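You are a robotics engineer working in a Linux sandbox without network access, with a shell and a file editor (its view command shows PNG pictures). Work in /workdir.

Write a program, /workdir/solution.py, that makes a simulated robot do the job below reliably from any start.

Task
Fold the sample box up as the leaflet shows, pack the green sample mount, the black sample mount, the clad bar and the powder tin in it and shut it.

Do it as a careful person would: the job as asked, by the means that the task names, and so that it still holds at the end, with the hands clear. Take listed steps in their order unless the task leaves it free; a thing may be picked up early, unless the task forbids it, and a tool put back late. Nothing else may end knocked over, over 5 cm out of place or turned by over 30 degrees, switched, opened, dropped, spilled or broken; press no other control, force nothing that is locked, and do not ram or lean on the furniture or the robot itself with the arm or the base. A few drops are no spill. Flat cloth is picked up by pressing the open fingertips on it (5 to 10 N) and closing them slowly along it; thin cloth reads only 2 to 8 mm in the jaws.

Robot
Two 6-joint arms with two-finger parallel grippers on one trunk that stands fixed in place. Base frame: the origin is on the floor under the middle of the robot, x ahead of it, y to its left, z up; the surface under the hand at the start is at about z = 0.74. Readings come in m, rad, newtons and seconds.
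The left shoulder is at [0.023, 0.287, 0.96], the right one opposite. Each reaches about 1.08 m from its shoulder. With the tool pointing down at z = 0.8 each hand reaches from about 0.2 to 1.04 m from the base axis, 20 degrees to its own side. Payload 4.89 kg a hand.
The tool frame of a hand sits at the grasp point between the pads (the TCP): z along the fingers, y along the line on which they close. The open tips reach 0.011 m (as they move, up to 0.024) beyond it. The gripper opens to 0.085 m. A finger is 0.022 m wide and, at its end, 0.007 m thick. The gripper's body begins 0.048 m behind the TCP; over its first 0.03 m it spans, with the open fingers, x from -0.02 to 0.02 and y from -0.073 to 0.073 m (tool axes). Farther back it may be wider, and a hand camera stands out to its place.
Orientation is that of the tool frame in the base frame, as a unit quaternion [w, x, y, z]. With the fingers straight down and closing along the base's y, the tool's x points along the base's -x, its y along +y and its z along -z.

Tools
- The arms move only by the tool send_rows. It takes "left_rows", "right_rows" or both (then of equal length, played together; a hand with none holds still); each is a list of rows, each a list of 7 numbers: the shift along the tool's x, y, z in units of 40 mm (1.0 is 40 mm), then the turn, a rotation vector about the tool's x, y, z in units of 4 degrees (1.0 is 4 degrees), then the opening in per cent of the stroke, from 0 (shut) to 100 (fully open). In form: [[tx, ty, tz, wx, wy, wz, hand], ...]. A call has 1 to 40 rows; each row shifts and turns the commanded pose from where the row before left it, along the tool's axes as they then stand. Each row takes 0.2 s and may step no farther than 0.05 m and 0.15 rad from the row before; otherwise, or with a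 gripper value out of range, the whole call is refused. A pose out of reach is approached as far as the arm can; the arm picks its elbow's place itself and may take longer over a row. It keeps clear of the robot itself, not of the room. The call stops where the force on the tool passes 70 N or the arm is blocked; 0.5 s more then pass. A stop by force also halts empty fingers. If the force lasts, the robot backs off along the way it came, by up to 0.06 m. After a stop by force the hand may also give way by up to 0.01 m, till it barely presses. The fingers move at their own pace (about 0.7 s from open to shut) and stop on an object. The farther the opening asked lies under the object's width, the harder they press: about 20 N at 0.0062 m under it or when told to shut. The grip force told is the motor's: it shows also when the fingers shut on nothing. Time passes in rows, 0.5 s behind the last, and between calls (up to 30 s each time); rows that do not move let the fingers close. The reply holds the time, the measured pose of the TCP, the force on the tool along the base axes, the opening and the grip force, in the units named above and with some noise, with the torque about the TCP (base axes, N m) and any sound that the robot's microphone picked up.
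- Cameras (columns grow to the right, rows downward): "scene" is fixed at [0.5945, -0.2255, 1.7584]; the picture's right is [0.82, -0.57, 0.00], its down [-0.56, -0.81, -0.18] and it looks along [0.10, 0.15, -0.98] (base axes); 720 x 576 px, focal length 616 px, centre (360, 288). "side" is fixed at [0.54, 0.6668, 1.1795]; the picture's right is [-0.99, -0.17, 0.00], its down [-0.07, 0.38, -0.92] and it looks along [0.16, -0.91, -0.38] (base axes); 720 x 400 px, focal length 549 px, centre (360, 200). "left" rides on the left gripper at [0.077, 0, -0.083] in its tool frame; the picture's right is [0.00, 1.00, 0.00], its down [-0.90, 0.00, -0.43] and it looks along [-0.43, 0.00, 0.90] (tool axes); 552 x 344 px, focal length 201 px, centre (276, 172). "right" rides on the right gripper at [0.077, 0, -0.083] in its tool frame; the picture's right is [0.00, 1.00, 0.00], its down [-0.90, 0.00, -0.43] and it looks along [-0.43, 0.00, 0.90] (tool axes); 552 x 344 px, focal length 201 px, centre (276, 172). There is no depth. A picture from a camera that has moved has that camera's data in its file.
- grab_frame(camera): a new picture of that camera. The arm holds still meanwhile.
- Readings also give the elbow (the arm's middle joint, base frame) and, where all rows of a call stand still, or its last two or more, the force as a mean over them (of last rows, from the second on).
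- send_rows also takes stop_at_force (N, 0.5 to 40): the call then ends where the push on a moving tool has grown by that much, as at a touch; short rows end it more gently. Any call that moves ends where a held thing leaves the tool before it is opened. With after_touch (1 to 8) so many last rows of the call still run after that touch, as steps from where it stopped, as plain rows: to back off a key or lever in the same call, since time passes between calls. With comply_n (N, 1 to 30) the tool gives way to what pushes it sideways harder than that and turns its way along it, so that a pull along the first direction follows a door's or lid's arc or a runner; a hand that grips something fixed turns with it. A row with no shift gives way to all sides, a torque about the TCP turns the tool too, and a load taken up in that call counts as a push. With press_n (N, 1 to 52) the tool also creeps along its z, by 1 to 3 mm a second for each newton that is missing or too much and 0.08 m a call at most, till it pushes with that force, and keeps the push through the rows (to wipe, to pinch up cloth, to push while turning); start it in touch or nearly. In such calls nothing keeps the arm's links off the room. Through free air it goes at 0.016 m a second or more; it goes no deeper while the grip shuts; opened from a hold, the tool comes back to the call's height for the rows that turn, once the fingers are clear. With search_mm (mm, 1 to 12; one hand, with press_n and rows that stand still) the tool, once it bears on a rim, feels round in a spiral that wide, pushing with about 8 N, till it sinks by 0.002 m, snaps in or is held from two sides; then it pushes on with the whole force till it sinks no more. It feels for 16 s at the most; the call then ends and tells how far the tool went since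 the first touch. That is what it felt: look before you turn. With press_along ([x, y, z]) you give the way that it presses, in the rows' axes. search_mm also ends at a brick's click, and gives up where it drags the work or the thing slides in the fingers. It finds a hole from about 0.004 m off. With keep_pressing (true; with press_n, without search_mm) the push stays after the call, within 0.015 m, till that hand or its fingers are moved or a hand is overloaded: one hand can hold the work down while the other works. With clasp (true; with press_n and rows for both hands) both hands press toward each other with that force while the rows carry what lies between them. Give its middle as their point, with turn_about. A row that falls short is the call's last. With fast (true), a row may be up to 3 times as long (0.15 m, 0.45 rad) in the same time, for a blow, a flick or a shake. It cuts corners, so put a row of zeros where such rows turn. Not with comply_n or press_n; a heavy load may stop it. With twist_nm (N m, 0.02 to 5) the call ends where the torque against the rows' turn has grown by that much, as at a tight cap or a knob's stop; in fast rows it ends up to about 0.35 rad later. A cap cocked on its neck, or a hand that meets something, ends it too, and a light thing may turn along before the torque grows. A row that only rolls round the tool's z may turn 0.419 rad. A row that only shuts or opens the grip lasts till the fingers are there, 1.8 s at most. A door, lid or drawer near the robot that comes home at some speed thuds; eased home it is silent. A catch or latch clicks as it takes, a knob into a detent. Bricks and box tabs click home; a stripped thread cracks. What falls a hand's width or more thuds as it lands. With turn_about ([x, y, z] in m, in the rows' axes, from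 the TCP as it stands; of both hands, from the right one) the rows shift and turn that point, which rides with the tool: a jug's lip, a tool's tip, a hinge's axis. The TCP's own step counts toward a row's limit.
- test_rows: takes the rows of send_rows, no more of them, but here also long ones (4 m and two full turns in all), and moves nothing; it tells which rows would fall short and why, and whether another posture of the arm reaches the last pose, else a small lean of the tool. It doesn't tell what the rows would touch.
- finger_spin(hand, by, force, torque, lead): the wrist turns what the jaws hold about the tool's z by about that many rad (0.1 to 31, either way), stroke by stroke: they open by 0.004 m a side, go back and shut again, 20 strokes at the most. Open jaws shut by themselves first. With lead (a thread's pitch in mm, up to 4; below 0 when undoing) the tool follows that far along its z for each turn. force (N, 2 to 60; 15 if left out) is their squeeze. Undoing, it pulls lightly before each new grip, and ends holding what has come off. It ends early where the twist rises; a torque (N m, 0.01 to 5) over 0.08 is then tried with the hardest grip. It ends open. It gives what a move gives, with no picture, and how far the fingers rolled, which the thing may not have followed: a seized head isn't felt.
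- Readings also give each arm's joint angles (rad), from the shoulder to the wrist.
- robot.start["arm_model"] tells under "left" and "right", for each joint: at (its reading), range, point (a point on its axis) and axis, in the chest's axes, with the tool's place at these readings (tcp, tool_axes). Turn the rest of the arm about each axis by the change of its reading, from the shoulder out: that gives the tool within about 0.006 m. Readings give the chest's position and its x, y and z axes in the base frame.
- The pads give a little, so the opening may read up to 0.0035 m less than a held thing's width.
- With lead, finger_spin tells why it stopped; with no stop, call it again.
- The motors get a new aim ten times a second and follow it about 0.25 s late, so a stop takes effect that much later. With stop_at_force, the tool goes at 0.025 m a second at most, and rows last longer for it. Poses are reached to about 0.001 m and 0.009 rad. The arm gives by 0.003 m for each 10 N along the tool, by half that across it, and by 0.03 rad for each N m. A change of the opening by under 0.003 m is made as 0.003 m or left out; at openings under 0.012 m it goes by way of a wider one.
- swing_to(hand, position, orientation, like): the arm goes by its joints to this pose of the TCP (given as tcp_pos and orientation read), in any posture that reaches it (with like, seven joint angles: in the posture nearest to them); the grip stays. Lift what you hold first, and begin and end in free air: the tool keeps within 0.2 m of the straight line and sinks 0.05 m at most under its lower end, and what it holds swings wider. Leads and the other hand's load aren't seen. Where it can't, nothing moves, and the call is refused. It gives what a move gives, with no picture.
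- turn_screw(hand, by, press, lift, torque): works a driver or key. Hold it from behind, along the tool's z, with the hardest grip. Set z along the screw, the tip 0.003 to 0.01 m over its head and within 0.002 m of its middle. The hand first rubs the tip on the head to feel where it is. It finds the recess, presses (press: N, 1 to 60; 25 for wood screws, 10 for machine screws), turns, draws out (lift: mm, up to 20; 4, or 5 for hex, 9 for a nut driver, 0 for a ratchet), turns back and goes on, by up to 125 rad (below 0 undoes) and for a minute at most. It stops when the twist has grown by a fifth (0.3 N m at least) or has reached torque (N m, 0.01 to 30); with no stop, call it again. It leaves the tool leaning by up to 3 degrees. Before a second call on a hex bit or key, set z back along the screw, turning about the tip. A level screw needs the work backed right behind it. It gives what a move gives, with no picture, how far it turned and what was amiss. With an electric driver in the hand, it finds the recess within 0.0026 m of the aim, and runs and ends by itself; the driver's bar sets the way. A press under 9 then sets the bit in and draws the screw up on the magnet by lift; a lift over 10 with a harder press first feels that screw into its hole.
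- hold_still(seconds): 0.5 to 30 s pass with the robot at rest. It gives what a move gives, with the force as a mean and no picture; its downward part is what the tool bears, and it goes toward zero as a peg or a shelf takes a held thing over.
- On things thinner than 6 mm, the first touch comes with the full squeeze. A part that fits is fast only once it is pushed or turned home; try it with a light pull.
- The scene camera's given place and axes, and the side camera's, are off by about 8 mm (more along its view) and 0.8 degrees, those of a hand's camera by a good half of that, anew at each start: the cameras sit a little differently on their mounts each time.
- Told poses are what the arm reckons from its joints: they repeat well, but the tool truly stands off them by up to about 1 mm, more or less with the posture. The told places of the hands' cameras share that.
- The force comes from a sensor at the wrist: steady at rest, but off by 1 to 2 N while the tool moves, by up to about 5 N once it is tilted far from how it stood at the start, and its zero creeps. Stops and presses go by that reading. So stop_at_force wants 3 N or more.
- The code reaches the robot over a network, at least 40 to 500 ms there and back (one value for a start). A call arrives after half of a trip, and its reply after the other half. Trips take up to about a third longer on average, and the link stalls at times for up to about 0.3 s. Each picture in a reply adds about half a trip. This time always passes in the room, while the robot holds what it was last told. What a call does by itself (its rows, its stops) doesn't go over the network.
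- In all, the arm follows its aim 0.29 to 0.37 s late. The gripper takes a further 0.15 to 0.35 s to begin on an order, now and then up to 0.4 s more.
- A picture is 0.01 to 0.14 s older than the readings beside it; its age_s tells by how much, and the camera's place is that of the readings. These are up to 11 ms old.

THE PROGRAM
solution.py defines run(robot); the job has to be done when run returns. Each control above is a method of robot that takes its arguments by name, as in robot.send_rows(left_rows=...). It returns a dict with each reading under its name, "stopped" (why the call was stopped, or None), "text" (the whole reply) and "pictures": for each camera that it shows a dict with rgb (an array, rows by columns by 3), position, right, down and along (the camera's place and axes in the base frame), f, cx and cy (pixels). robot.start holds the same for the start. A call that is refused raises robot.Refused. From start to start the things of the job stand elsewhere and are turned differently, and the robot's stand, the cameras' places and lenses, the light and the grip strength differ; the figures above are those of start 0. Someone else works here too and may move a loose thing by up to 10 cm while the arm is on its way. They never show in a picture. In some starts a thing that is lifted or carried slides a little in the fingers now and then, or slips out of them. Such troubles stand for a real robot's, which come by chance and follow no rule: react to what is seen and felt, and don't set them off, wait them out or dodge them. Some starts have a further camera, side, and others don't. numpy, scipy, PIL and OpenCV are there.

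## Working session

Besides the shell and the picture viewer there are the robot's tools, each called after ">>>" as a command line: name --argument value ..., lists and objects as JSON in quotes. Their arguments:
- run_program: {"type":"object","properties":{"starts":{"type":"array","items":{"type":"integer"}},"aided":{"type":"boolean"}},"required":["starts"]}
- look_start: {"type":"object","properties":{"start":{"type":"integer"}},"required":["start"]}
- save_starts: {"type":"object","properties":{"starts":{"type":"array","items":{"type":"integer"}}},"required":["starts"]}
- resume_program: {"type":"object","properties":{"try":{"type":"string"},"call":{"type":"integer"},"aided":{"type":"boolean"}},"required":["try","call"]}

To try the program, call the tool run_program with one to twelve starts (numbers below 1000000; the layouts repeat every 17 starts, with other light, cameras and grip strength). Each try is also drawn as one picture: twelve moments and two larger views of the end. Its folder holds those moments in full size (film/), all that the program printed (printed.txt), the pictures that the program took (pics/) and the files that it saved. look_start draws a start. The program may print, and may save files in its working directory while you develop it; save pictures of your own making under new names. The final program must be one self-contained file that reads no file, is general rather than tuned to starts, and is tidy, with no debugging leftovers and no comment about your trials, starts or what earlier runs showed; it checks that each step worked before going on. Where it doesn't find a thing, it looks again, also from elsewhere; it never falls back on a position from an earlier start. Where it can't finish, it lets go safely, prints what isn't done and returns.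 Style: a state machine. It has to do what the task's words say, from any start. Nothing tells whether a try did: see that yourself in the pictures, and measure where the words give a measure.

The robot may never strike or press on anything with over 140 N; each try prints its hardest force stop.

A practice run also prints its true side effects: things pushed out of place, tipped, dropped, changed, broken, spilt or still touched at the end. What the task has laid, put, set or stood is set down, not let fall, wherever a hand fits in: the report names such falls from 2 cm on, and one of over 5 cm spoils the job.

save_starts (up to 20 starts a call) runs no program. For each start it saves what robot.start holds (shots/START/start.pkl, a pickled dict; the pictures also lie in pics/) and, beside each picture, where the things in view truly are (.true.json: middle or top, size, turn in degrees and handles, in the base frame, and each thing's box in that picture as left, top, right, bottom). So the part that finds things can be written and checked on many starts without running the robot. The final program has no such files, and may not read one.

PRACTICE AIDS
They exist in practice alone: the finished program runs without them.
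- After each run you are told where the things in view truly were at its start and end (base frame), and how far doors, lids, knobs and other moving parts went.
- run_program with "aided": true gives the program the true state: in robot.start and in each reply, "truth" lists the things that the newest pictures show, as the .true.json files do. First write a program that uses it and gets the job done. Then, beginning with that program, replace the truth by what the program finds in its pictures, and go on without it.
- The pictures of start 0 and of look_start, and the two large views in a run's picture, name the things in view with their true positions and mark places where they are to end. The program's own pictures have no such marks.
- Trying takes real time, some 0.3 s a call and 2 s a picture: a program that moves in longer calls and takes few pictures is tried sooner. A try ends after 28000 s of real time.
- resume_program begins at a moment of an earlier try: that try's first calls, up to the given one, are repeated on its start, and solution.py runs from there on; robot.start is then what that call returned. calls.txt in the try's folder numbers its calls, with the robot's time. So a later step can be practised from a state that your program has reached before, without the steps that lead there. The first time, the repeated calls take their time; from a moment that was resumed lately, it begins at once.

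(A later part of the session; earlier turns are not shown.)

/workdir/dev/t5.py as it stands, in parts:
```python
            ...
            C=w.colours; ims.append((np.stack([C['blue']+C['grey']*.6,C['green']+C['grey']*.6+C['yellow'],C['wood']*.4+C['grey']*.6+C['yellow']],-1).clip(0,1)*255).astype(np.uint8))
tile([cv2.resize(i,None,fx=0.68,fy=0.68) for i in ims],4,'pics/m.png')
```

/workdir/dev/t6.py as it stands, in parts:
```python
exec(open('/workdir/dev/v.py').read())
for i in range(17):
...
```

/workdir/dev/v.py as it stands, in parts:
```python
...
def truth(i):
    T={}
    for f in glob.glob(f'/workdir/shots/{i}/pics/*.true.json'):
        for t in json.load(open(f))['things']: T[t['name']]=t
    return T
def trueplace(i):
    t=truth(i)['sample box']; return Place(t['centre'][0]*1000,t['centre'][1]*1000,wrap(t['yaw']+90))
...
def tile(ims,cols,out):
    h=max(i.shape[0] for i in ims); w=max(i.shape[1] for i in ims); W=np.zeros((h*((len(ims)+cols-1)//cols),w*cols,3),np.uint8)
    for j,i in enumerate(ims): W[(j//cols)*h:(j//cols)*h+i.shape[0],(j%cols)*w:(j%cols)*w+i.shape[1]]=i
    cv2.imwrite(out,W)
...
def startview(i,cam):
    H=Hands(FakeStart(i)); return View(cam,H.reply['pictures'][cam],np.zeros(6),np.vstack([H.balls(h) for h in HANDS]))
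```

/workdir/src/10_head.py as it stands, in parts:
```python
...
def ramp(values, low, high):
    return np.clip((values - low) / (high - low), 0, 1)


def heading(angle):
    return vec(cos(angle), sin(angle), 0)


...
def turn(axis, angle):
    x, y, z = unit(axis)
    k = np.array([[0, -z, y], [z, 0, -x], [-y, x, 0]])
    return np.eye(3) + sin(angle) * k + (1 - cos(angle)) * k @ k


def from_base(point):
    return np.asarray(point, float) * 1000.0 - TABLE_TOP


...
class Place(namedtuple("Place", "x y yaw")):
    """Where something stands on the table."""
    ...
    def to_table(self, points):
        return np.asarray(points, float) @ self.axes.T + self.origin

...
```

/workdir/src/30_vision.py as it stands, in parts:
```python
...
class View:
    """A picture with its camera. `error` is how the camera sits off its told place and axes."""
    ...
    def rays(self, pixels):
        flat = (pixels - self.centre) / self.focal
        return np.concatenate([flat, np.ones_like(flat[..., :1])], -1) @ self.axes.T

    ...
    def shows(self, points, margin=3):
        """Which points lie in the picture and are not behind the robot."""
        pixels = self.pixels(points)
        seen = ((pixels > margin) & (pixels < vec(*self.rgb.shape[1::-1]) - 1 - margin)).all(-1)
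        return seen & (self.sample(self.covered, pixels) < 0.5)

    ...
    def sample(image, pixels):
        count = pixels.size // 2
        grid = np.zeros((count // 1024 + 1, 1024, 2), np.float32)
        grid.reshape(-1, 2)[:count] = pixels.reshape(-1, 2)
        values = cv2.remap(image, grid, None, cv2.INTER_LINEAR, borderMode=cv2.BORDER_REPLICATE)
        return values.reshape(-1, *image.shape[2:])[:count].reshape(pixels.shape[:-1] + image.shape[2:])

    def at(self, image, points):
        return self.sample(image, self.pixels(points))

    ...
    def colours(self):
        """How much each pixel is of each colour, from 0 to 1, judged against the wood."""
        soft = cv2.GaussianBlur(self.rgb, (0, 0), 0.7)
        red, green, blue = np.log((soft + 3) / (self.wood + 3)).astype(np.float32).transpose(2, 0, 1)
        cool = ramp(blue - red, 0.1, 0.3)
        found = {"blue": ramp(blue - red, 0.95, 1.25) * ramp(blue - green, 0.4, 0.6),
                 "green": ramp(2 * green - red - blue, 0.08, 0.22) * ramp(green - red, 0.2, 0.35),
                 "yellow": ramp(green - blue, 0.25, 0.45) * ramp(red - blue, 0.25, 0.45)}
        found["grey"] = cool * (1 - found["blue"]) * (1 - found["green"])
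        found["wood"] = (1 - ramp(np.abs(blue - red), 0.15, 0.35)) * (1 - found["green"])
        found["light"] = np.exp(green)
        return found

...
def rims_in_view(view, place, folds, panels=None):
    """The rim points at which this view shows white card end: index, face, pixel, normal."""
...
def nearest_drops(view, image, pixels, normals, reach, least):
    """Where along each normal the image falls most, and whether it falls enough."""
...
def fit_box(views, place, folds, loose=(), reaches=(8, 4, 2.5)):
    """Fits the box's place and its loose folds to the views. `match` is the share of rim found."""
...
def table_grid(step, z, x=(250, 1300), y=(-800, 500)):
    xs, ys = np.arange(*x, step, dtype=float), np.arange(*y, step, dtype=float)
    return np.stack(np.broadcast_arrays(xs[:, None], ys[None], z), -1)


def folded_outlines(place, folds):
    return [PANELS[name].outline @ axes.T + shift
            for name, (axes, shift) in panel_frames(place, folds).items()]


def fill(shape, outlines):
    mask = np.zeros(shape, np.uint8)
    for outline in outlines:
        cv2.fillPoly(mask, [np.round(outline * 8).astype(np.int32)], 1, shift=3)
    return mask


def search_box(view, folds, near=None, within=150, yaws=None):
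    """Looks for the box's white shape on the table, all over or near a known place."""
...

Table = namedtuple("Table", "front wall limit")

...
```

View /workdir/pics/rect0.png

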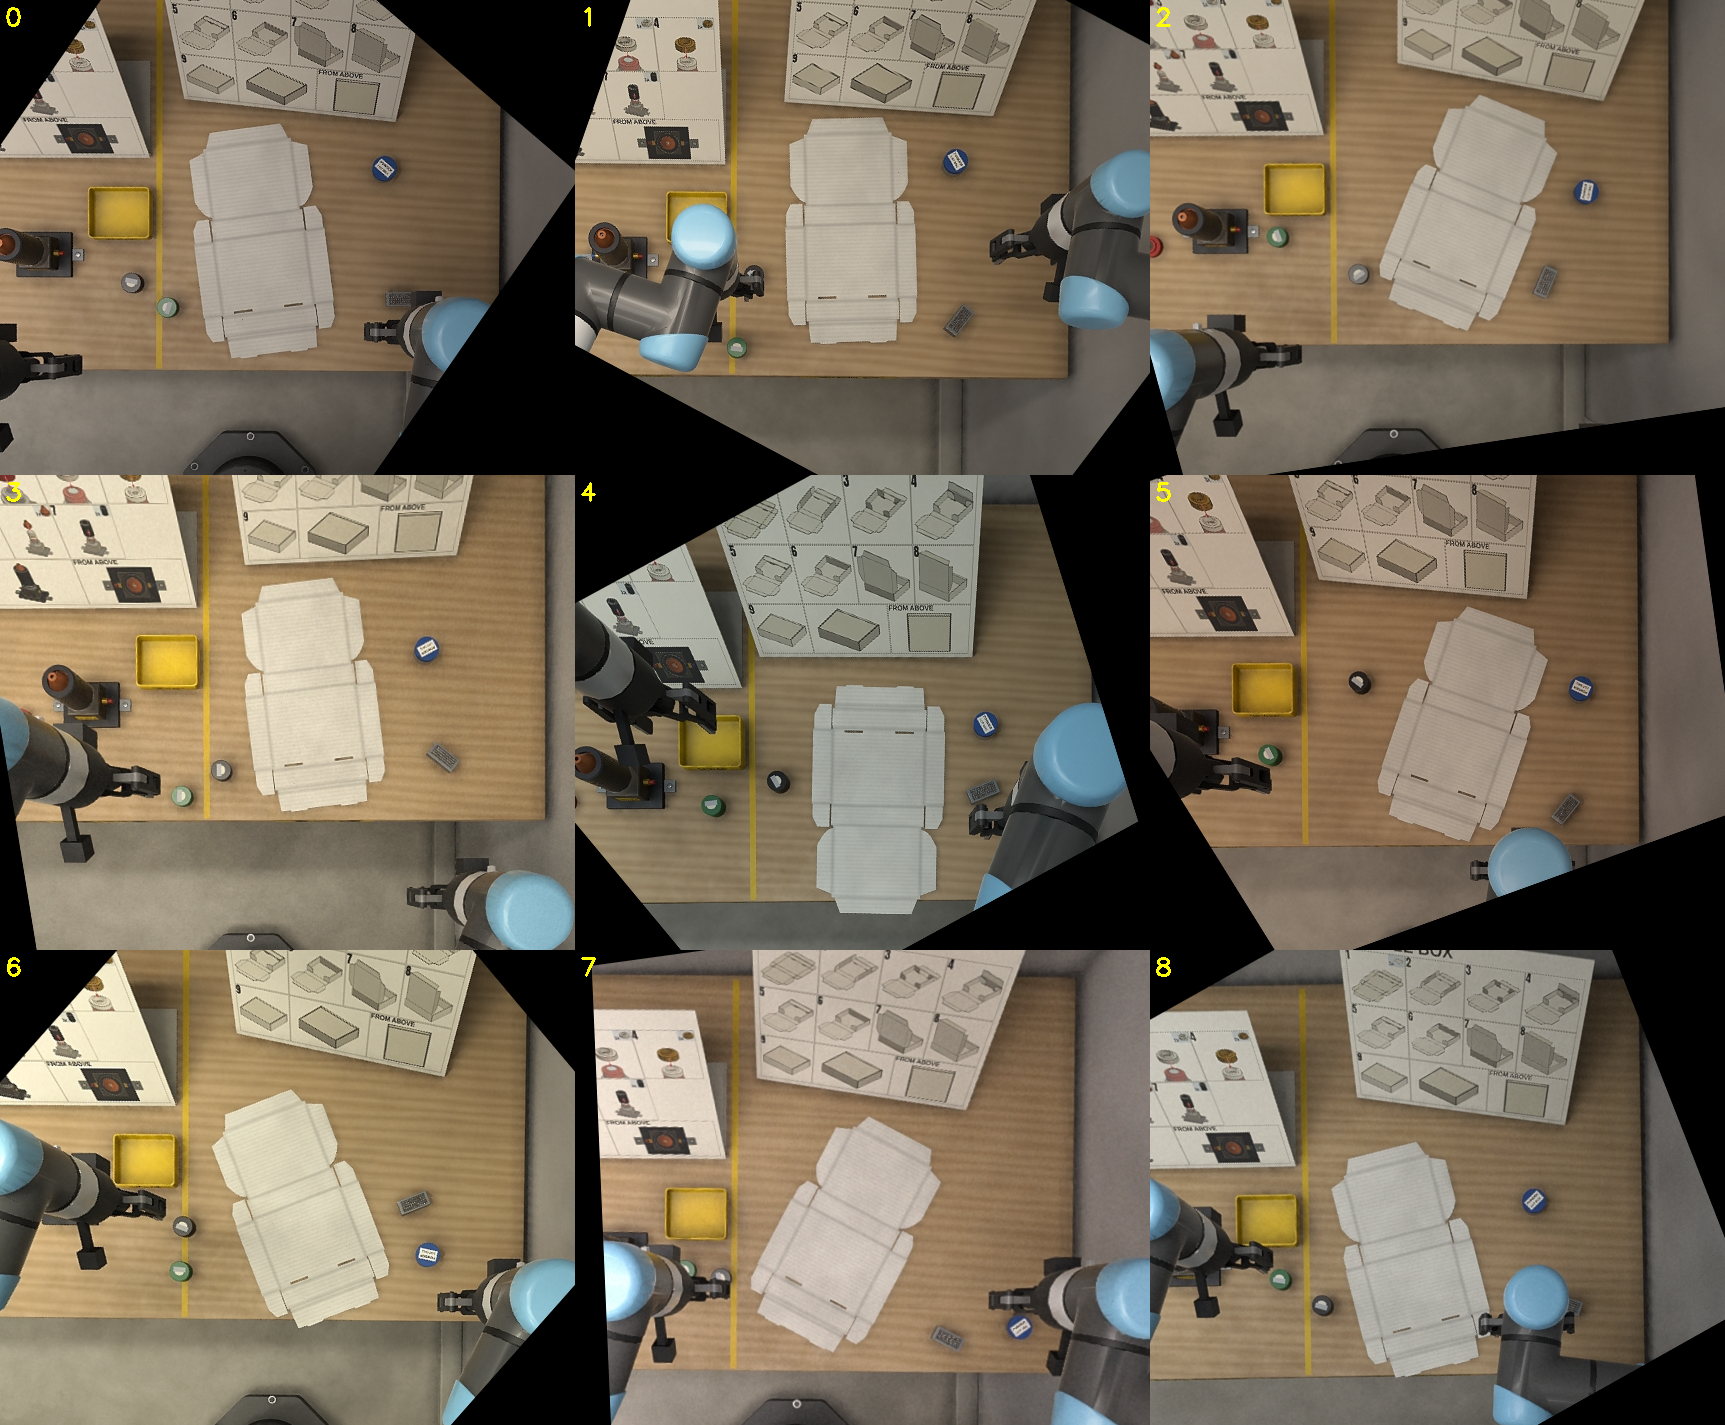

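```bash
cd /workdir && python3 - <<'E'
s=open('src/30_vision.py').read()
a=s.index('Table = namedtuple("Table"')
s=s[:a]+'''def scan_fold(views, place, folds, name, angles):
    """The angle of one fold at which the modelled rims meet the most edges and miss the fewest."""
    def score(angle):
        total = 0.0
        for view in views:
            _, _, pixels, normals = rims_in_view(view, place, {**folds, name: angle})
            if len(pixels):
                found, good = nearest_drops(view, view.white, pixels, normals, 2.5, 0.1)
                total += (good * (1 - ramp(np.linalg.norm(found - pixels, axis=1), 0.7, 2.7)) - 0.5).sum()
        return total - 0.02 * abs(angle - folds[name])

    return float(max(angles, key=score))


# ---------------------------------------------------------------- the table

class Area:
    """A part of the table top, which tells how far points are from it."""

    STEP = 3.0
    GRID = table_grid(STEP, 0, (250, 1300), (-900, 500))

    def __init__(self, mask):
        self.distances = self.STEP * cv2.distanceTransform(1 - mask.astype(np.uint8), cv2.DIST_L2, 5)

    @classmethod
    def within(cls, outlines):
        return cls(fill(cls.GRID.shape[:2], [((o - cls.GRID[0, 0]) / cls.STEP)[:, 1::-1] for o in outlines]))

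    def distance(self, points):
        return View.sample(self.distances, ((points - self.GRID[0, 0]) / self.STEP)[..., 1::-1])


def opened(mask, width):
    return cv2.morphologyEx(mask.astype(np.uint8), cv2.MORPH_OPEN, np.ones((width, width), np.uint8)) > 0


Table = namedtuple("Table", "front wall line")


def find_table(view, box):
    """How far the wood reaches to the front and to the wall, and the yellow line left of the box."""
    grid = Area.GRID
    seen = view.shows(grid)
    wood = opened((view.at(view.colours["wood"], grid) > 0.5) & seen, 9)
    rows, columns = np.flatnonzero(wood.sum(1) > 25), np.flatnonzero(wood.sum(0) > 25)
    if not len(rows) or not len(columns):
        return None
    yellow = (view.at(view.colours["yellow"], grid) > 0.5) & seen & (grid[..., 1] > box.y)
    line = np.flatnonzero(yellow[rows[0]:rows[0] + 130].sum(0) > 20)
    return Table(grid[rows[0], 0, 0], grid[0, columns[0], 1], grid[0, line[0], 1] if len(line) else np.inf)


def find_clutter(view, table, box, folds, items):
    """Where things that are no part of the job stand, or hide the table."""
    grid = Area.GRID
    ours = [view.pixels(o) for o in folded_outlines(box, folds)]
    ours += [cv2.convexHull(view.pixels(item_points(name, place, 4)).astype(np.float32))[:, 0]
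             for name, place in items.items()]
    ours = cv2.dilate(fill(view.rgb.shape[:2], ours), np.ones((5, 5), np.uint8)).astype(np.float32)
    bare = view.at(view.colours["wood"] + ours, grid) > 0.5
    return Area(opened(~bare & view.shows(grid) & (grid[..., 0] > table.front), 8))


# ---------------------------------------------------------------- the things to pack

Item = namedtuple("Item", "length width height colour slot")
ITEMS = {
    "green sample mount": Item(40, 40, 20, "green", (-24, 34)),
    "black sample mount": Item(40, 40, 20, "grey", (30, 34)),
    "clad bar": Item(60, 28, 18, "grey", (32, -33)),
    "powder tin": Item(47, 47, 24, "blue", (-23, -33)),
}


def item_rim(item, yaw):
    """Points round the item's footprint, about its middle, and the outward normals there."""
    if item.length == item.width:
        normals = np.array([heading(angle) for angle in range(0, 360, 15)])
        return normals * item.width / 2, normals
    rim = [(s * X * item.length / 2 + t * Y * item.width, s * X)
           for s in (1, -1) for t in np.linspace(-0.35, 0.35, 5)]
    rim += [(s * Y * item.width / 2 + t * X * item.length, s * Y)
            for s in (1, -1) for t in np.linspace(-0.42, 0.42, 8)]
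    return np.array(rim).transpose(1, 0, 2) @ turn(Z, yaw).T


def item_points(name, place, margin=0.0):
    """Points on the side of an item, at its foot, half way up and at its top."""
    rim, normals = item_rim(ITEMS[name], place.yaw)
    return np.vstack([place.origin + rim + margin * normals + Z * ITEMS[name].height * t for t in (0, 0.5, 1)])


class ItemFinder:
    """Finds the items in a view by their colours and outlines."""

    LEAST_SCORE = 0.4

    def __init__(self, view, box, folds):
        self.view, colours = view, view.colours
        card = fill(view.rgb.shape[:2], [view.pixels(o) for o in folded_outlines(box, folds)])
        lit = colours["light"][(card > 0) & (view.covered < 0.5)]
        dark = 1 - ramp(colours["light"] / (np.percentile(lit, 60) if len(lit) else 1.0), 0.62, 0.8)
        self.on_card = cv2.dilate(card, np.ones((5, 5), np.uint8)) > 0
        self.shades = {**colours, "grey": colours["grey"] * np.where(self.on_card, dark, 1).astype(np.float32)}
        self.thing = np.clip(self.shades["grey"] + colours["green"] + colours["blue"], 0, 1)

    def scores(self, item, middles, yaw):
        """How well the item would fit the picture at each of these places."""
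        view = self.view
        rim, normals = item_rim(item, yaw)
        top = middles[:, None] + rim + Z * item.height
        facing = np.einsum("mnk,nk->mn", view.eye - top, normals) > 0
        edge = top - Z * item.height * facing[..., None]
        own = view.at(self.shades[item.colour], top - 3.5 * normals).mean(1)
        seen = view.shows(edge)
        contrast = sum(view.at(self.thing, edge - gap * normals) - view.at(self.thing, edge + gap * normals)
                       for gap in (2, 4.5)) * seen / 2
        return np.minimum(own / 0.6, 1) * contrast.sum(1) / np.maximum(seen.sum(1), 0.75 * len(rim))

    def best(self, item, middles, yaws):
        scores = np.array([self.scores(item, middles, yaw) for yaw in yaws])
        i, j = np.unravel_index(scores.argmax(), scores.shape)
        return middles[j], yaws[i], scores[i, j]

    def locate(self, name, spots):
        """The best place for the item near any of the spots, and its score."""
        item = ITEMS[name]
        is_round = item.length == item.width
        middle, yaw, score = self.best(item, spots, [0] if is_round else np.arange(0, 180, 15.0))
        for step in (1.5, 0.5):
            nearby = table_grid(step, 0, *[(c - 3 * step, c + 3.5 * step) for c in middle[:2]])
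            middle, yaw, score = self.best(item, nearby.reshape(-1, 3),
                                           [0] if is_round else yaw + 2 * step * np.arange(-3, 4))
        return Place(middle[0], middle[1], yaw), score

    def find(self, x, y):
        """The items in this part of the table, no two of them in one spot."""
        view, spots = self.view, table_grid(4, 0, x, y).reshape(-1, 3)
        ring = np.array([heading(angle) for angle in range(0, 360, 45)])
        spots = spots[view.shows(spots + 20 * Z)]
        spots = spots[view.at(self.thing, spots[:, None] + 15 * ring + 20 * Z).mean(1) > 0.35]
        spots = spots[view.at(self.thing, spots[:, None] + 50 * ring + 10 * Z).mean(1) < 0.6]
        found = {}
        while len(spots) and len(found) < len(ITEMS):
            located = {name: self.locate(name, spots) for name in ITEMS if name not in found}
            located = {name: fit for name, fit in located.items() if fit[1] > self.LEAST_SCORE}
            if not located:
                break
            name = max(located, key=lambda n: located[n][1] + (ITEMS[n].colour != "grey"))
            found[name] = located[name][0]
            self.last_scores = {**getattr(self, "last_scores", {}), name: located[name][1]}
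            spots = spots[np.linalg.norm(spots - found[name].origin, axis=1) > 26]
        return found
'''
open('src/30_vision.py','w').write(s)
E
cat > dev/t2.py <<'E'
exec(open('/workdir/dev/v.py').read())
ims=[]
for i in range(17):
    v=startview(i,'scene'); T=truth(i); tp=trueplace(i); p=search_box(v,FLAT)
    f=fit_box([v],p,FLAT); tb=find_table(v,f.place); t=time.time(); F=ItemFinder(v,f.place,FLAT); I=F.find((tb.front,tb.front+500),(tb.wall,min(tb.line+250,450))); d=np.array(f.place[:2])-tp[:2]
    print(i,round(f.match,2),(np.array(tb)-[d[0],d[1],d[1]]).round(),round(time.time()-t,1),[((int(np.linalg.norm(np.array(I[n][:2])-d-from_base(T[n]['centre'])[:2])) if n in T else -1,round(float(F.last_scores[n]),2)) if n in I else None) for n in ITEMS])
    if i in (2,4,11,15):
        c=find_clutter(v,tb,f.place,FLAT,I); im=v.at(v.rgb,Area.GRID); im[...,0]+=100*(c.distances==0); ims.append(im.clip(0,255).astype(np.uint8)[::-1,::-1,::-1])
tile(ims,4,'pics/m.png')
E
python3 dev/t2.py
```

```text
0 0.86 [ 498. -596.   85.] 0.8 [(1, 0.7), (7, 0.63), (1, 0.74), (4, 0.96)]
1 0.86 [ 497. -591.   84.] 0.7 [(4, 0.91), (533, 0.43), (0, 0.9), (2, 0.73)]
2 0.69 [ 551. -638.   31.] 1.0 [(2, 0.78), (1, 0.8), (3, 0.97), (2, 0.73)]
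3 0.99 [ 545. -692.  -14.] 0.9 [(2, 0.5), (2, 0.68), (1, 0.91), (3, 0.64)]
4 0.83 [ 392. -626.   37.] 0.8 [(6, 0.88), (3, 0.5), (2, 0.95), (2, 0.88)]
5 0.49 [ 495. -586.   80.] 0.9 [(3, 0.76), (9, 0.44), (0, 0.99), (1, 0.89)]
6 0.99 [ 497. -646.   35.] 1.3 [(3, 0.78), (215, 0.46), (2, 0.95), (1, 0.85)]
7 0.99 [ 397. -596.   85.] 0.6 [None, (2, 0.74), (2, 0.88), (2, 0.48)]
8 0.97 [ 392. -590.   82.] 0.9 [(3, 0.81), (2, 0.61), (644, 0.46), (5, 0.84)]
9 0.62 [ 497. -589.   80.] 1.0 [(7, 0.57), (6, 0.58), (2, 0.68), (2, 0.73)]
10 1.0 [ 398. -690.  -15.] 1.2 [(1, 0.93), (3, 0.51), (3, 0.97), (3, 0.93)]
11 0.96 [ 398. -689.  -14.] 0.6 [(2, 0.51), (1, 0.83), (2, 0.91), (4, 0.51)]
12 1.0 [ 400. -641.   34.] 1.0 [(2, 0.84), (6, 0.52), (2, 0.83), (2, 0.95)]
13 0.99 [ 498. -591.   87.] 1.0 [None, (216, 0.83), (2, 0.89), (2, 0.59)]
14 0.63 [ 446. -649.   38.] 0.7 [(6, 0.84), (7, 0.65), (5, 0.95), (3, 0.84)]
15 0.83 [ 549. -637.   32.] 0.9 [(1, 0.85), (4, 0.48), (4, 0.93), (3, 0.82)]
16 0.82 [ 495. -590.   85.] 0.7 [(2, 0.86), (253, 0.44), (3, 0.94), (3, 0.98)]
```

View /workdir/pics/m.png

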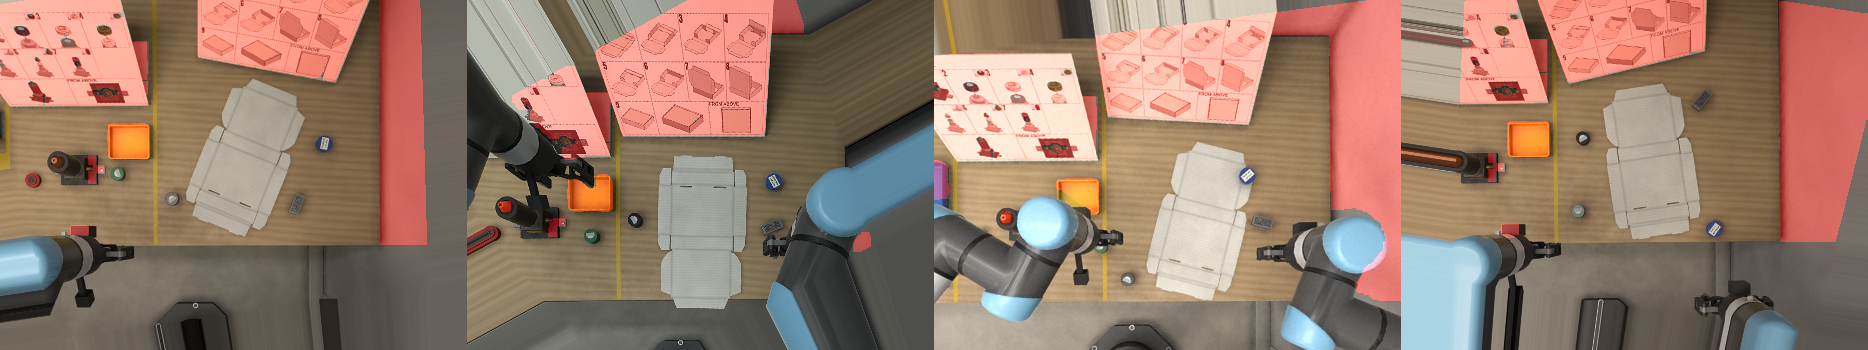

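```bash
cd /workdir && cat > dev/t7.py <<'E'
exec(open('/workdir/dev/v.py').read())
rows=[]
for i in range(17):
    v=startview(i,'scene'); T=truth(i); J={t['name']:t for t in json.load(open(f'shots/{i}/pics/000_scene.true.json'))['things']}
    r=[]
    for n in list(ITEMS)+['outer cone']:
        if n not in J: r.append(np.zeros((96,96,3),np.uint8)); continue
        b=J[n]['box']; c=((b[0]+b[2])/2,(b[1]+b[3])/2); k=48 if n in ITEMS else 128
        r.append(cv2.resize(cv2.getRectSubPix(v.rgb.astype(np.uint8),(k,k),c),(96,96),interpolation=cv2.INTER_CUBIC)[:,:,::-1])
    rows.append(np.vstack(r))
cv2.imwrite('pics/m.png',np.hstack(rows))
E
python3 dev/t7.py
```

```text
Traceback (most recent call last):
  File "/workdir/dev/t7.py", line 8, in <module>
    b=J[n]['box']; c=((b[0]+b[2])/2,(b[1]+b[3])/2); k=48 if n in ITEMS else 128
      ~~~~^^^^^^^
KeyError: 'box'
```

View /workdir/pics/m.png

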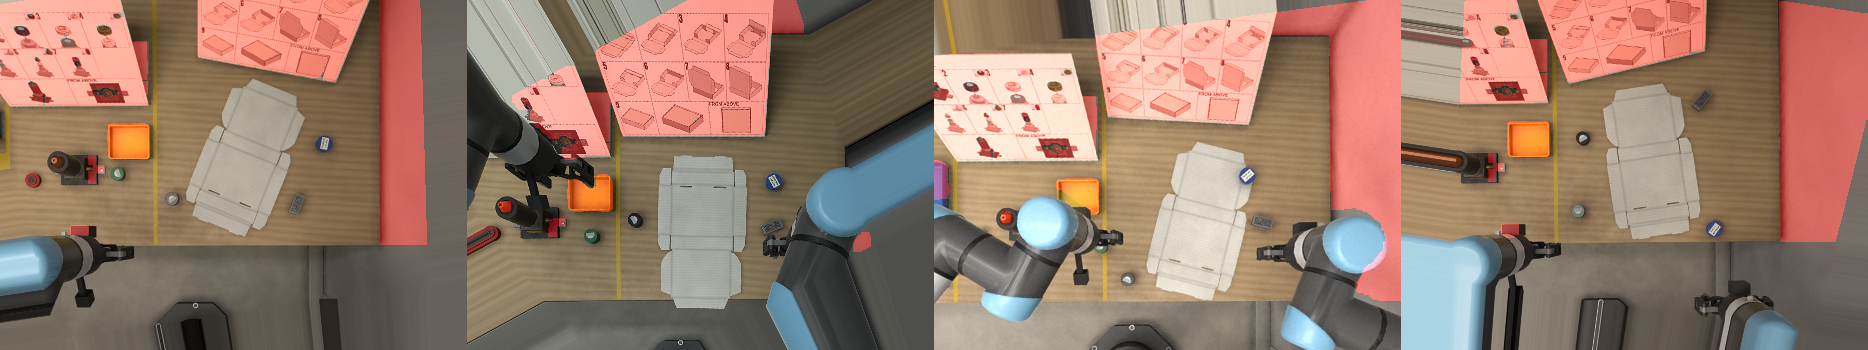

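```bash
cd /workdir && sed -i "s/if n not in J:/if n not in J or 'box' not in J[n]:/" dev/t7.py && python3 dev/t7.py
```

```text
(no output)
```

View /workdir/pics/m.png

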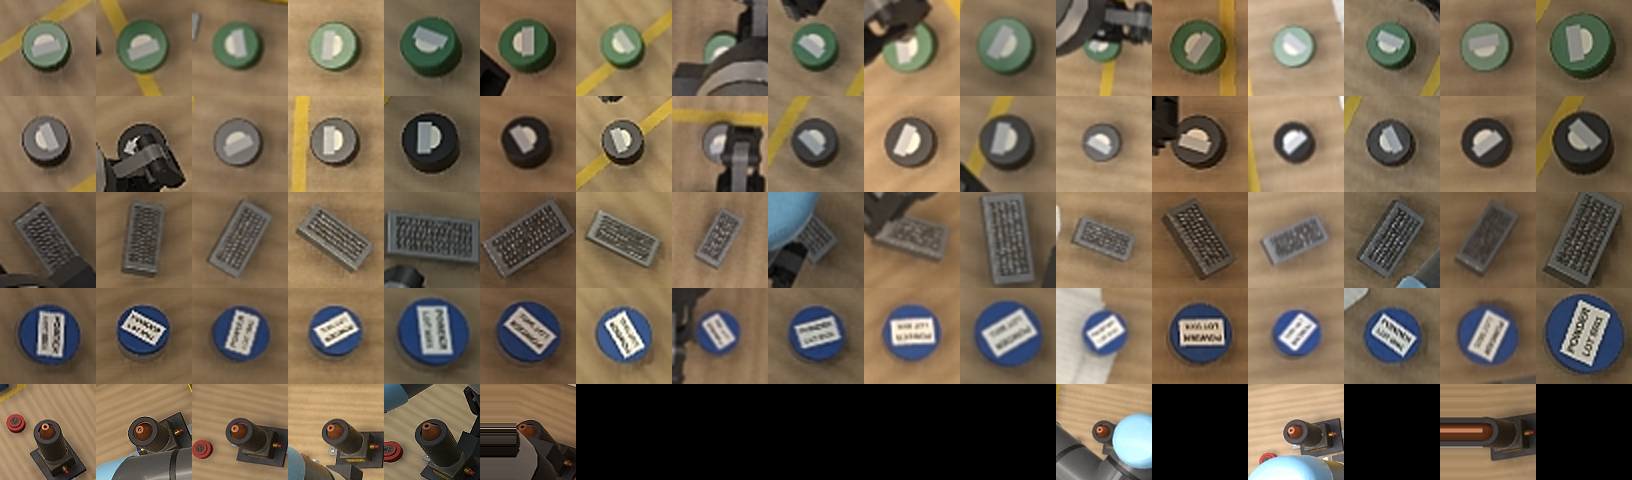

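```bash
cd /workdir && cat > dev/t8.py <<'E'
exec(open('/workdir/dev/v.py').read())
for i in range(17):
    v=startview(i,'scene'); J={t['name']:t for t in json.load(open(f'shots/{i}/pics/000_scene.true.json'))['things']}
    T=truth(i); tp=trueplace(i); f=fit_box([v],search_box(v,FLAT,tp,40,[tp.yaw]),FLAT); d=vec(*(np.array(f.place[:2])-tp[:2]),0)
    L=np.log((cv2.GaussianBlur(v.rgb,(0,0),0.7)+3)/(v.wood+3)).astype(np.float32); out=[]
    for n in list(ITEMS)[:2]:
        if n not in J or 'box' not in J[n]: continue
        b=J[n]['box']; r=v.rays(vec((b[0]+b[2])/2,(b[1]+b[3])/2)-0.5); c=v.eye+r*(10-v.eye[2])/r[2]
        ring=np.array([heading(a) for a in range(0,360,15)])
        R,G,B=np.median(v.at(L,c+Z*10+ring*16),0); C=np.percentile(v.at(L,c+Z*10+ring*5)[:,1],60)
        out.append('2g-r-b %.2f g-r %.2f b-r %.2f light %.2f centre %.2f'%(2*G-R-B,G-R,B-R,np.exp(G),np.exp(C)))
    R,G,B=np.median(v.at(L,f.place.to_table([(0,0,3),(150,0,3),(200,30,3),(0,60,3),(0,-60,3)])),0)
    print(i,' | '.join(out),'| card %.2f %.2f %.2f %.2f'%(2*G-R-B,G-R,B-R,np.exp(G)))
E
python3 dev/t8.py
```

```text
0 2g-r-b 0.18 g-r 0.31 b-r 0.45 light 1.32 centre 1.66 | 2g-r-b -0.12 g-r 0.15 b-r 0.42 light 1.01 centre 1.70 | card -0.10 0.15 0.40 1.58
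1 2g-r-b 0.38 g-r 0.44 b-r 0.50 light 1.00 centre 1.56 | 2g-r-b -0.01 g-r 0.15 b-r 0.30 light 0.82 centre 0.53 | card -0.09 0.16 0.40 1.62
2 2g-r-b 0.47 g-r 0.49 b-r 0.51 light 1.00 centre 1.64 | 2g-r-b -0.11 g-r 0.16 b-r 0.43 light 0.98 centre 1.58 | card -0.08 0.16 0.40 1.49
3 2g-r-b 0.15 g-r 0.31 b-r 0.46 light 1.24 centre 1.56 | 2g-r-b -0.14 g-r 0.14 b-r 0.41 light 0.86 centre 1.58 | card -0.11 0.14 0.40 1.55
4 2g-r-b 0.66 g-r 0.63 b-r 0.60 light 0.80 centre 1.46 | 2g-r-b -0.11 g-r 0.16 b-r 0.44 light 0.34 centre 1.42 | card -0.08 0.16 0.39 1.52
5 2g-r-b 0.66 g-r 0.59 b-r 0.52 light 0.91 centre 1.76 | 2g-r-b -0.10 g-r 0.11 b-r 0.33 light 0.35 centre 1.64 | card -0.08 0.16 0.41 1.57
6 2g-r-b 0.32 g-r 0.38 b-r 0.43 light 1.00 centre 1.50 | 2g-r-b -0.15 g-r 0.12 b-r 0.39 light 0.70 centre 1.48 | card -0.10 0.14 0.38 1.51
7 2g-r-b 0.18 g-r 0.24 b-r 0.30 light 0.78 centre 1.34 | 2g-r-b -0.15 g-r 0.08 b-r 0.31 light 0.75 centre 1.44 | card -0.11 0.14 0.39 1.55
8 2g-r-b 0.47 g-r 0.48 b-r 0.49 light 0.96 centre 1.66 | 2g-r-b -0.10 g-r 0.16 b-r 0.42 light 0.60 centre 1.52 | card -0.10 0.16 0.41 1.63
9 2g-r-b 0.31 g-r 0.39 b-r 0.47 light 1.05 centre 1.45 | 2g-r-b -0.15 g-r 0.10 b-r 0.35 light 0.62 centre 1.57 | card -0.12 0.14 0.40 1.50
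10 2g-r-b 0.25 g-r 0.37 b-r 0.48 light 1.10 centre 1.48 | 2g-r-b -0.11 g-r 0.14 b-r 0.38 light 0.61 centre 1.50 | card -0.08 0.16 0.40 1.62
11 2g-r-b 0.37 g-r 0.35 b-r 0.33 light 0.74 centre 1.27 | 2g-r-b -0.14 g-r 0.13 b-r 0.41 light 0.74 centre 1.52 | card -0.09 0.15 0.39 1.51
12 2g-r-b 0.54 g-r 0.53 b-r 0.52 light 0.83 centre 1.45 | 2g-r-b -0.10 g-r 0.15 b-r 0.39 light 0.62 centre 1.61 | card -0.08 0.17 0.41 1.64
13 2g-r-b 0.10 g-r 0.28 b-r 0.46 light 1.27 centre 1.56 | 2g-r-b -0.18 g-r 0.08 b-r 0.33 light 0.42 centre 1.60 | card -0.11 0.15 0.40 1.56
14 2g-r-b 0.38 g-r 0.42 b-r 0.47 light 0.97 centre 1.57 | 2g-r-b -0.12 g-r 0.13 b-r 0.37 light 0.57 centre 1.47 | card -0.08 0.15 0.37 1.49
15 2g-r-b 0.18 g-r 0.33 b-r 0.48 light 1.15 centre 1.50 | 2g-r-b -0.13 g-r 0.11 b-r 0.34 light 0.43 centre 1.65 | card -0.09 0.16 0.41 1.54
16 2g-r-b 0.44 g-r 0.49 b-r 0.53 light 0.98 centre 1.57 | 2g-r-b -0.11 g-r 0.15 b-r 0.41 light 0.45 centre 1.49 | card -0.08 0.16 0.39 1.55
```

```bash
cd /workdir && python3 - <<'E'
s=open('src/30_vision.py').read()
s=s.replace('''        cool = ramp(blue - red, 0.1, 0.3)
''','''        cool = ramp(blue - red, 0.1, 0.3)
        dark = 1 - ramp(np.exp(green), 0.36, 0.54)
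''')
s=s.replace('ramp(2 * green - red - blue, 0.08, 0.22) * ramp(green - red, 0.2, 0.35)','ramp(2 * green - red - blue, -0.03, 0.06) * ramp(green - red, 0.17, 0.25)')
s=s.replace('found["grey"] = cool * (1','found["grey"] = np.maximum(cool, dark) * (1')
s=s.replace('0.15, 0.35)) * (1 - found["green"])','0.15, 0.35)) * (1 - found["green"]) * (1 - dark)')
s=s.replace('''Item = namedtuple("Item", "length width height colour slot")''','''Item = namedtuple("Item", "length width height mirror colour bright_middle slot")''')
s=s.replace('20, "green", (','20, 0, "green", True, (').replace('40, 20, "grey", (','40, 20, 0, "grey", True, (').replace('18, "grey", (','18, 0, "grey", False, (').replace('24, "blue", (','24, 16, "blue", True, (')
s=s.replace('edge = top - Z * item.height * facing[..., None]','edge = top - Z * (item.height - item.mirror) * facing[..., None]')
s=s.replace('''        return np.minimum(own / 0.6, 1) * contrast.sum(1) / np.maximum(seen.sum(1), 0.75 * len(rim))''','''        middle = view.at(self.shades["light"], middles[:, None] + rim[::4] / 5 + Z * item.height).mean(1)
        bright = ramp(middle / self.lit, 0.6, 0.8)
        return np.minimum(own / 0.6, 1) * contrast.sum(1) / np.maximum(seen.sum(1), 0.75 * len(rim)) \\
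            * (0.6 + 0.4 * bright if item.bright_middle else 1 - 0.3 * bright)''')
s=s.replace('''        dark = 1 - ramp(colours["light"] / (np.percentile(lit, 60) if len(lit) else 1.0), 0.62, 0.8)''','''        self.lit = np.percentile(lit, 60) if len(lit) > 500 else 1.5
        dark = 1 - ramp(colours["light"] / self.lit, 0.62, 0.8)''')
open('src/30_vision.py','w').write(s)
E
python3 dev/t2.py
```

```text
0 0.86 [ 498. -593.   85.] 1.3 [(1, 0.85), (1, 0.85), (1, 0.74), (1, 0.73)]
1 0.86 [ 497. -588.   84.] 0.8 [(3, 0.96), None, (0, 0.9), (2, 0.74)]
2 0.69 [ 551. -638.   31.] 1.1 [(3, 0.87), (2, 0.8), (3, 0.97), (1, 0.76)]
3 0.99 [ 545. -689.  -14.] 1.1 [(1, 0.93), (0, 0.8), (1, 0.91), (1, 0.72)]
4 0.83 [ 392. -626.   37.] 1.1 [(6, 0.98), (3, 0.96), (2, 0.94), (1, 0.82)]
5 0.49 [ 495. -583.   80.] 1.2 [(5, 0.93), (4, 0.81), (0, 0.98), (3, 0.84)]
6 0.99 [ 497. -643.   35.] 1.1 [(1, 0.9), (1, 0.77), (2, 0.95), (2, 0.72)]
7 0.99 [ 397. -593.   85.] 0.5 [None, (2, 0.68), (2, 0.88), None]
8 0.97 [ 392. -587.   82.] 1.4 [(3, 0.88), (2, 0.79), (16, 0.52), (5, 0.7)]
9 0.62 [ 497. -586.   80.] 1.6 [(8, 0.65), (5, 0.67), (2, 0.66), (3, 0.74)]
10 1.0 [ 398. -687.  -15.] 1.3 [(1, 0.96), (1, 0.75), (3, 0.97), (2, 0.79)]
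11 0.96 [ 398. -689.  -14.] 0.6 [None, (1, 0.83), (2, 0.91), (2, 0.41)]
12 1.0 [ 400. -638.   34.] 1.1 [(1, 0.93), (0, 0.68), (2, 0.83), (1, 0.78)]
13 0.99 [ 498. -588.   87.] 1.0 [(1, 0.83), (2, 0.61), (2, 0.89), (1, 0.52)]
14 0.63 [ 446. -649.   38.] 1.0 [(4, 0.95), (2, 0.88), (5, 0.95), (2, 0.66)]
15 0.83 [ 549. -634.   32.] 1.4 [(1, 0.94), (1, 0.65), (4, 0.93), (4, 0.76)]
16 0.82 [ 495. -590.   85.] 1.2 [(1, 0.97), (1, 0.86), (3, 0.9), (1, 0.89)]
```

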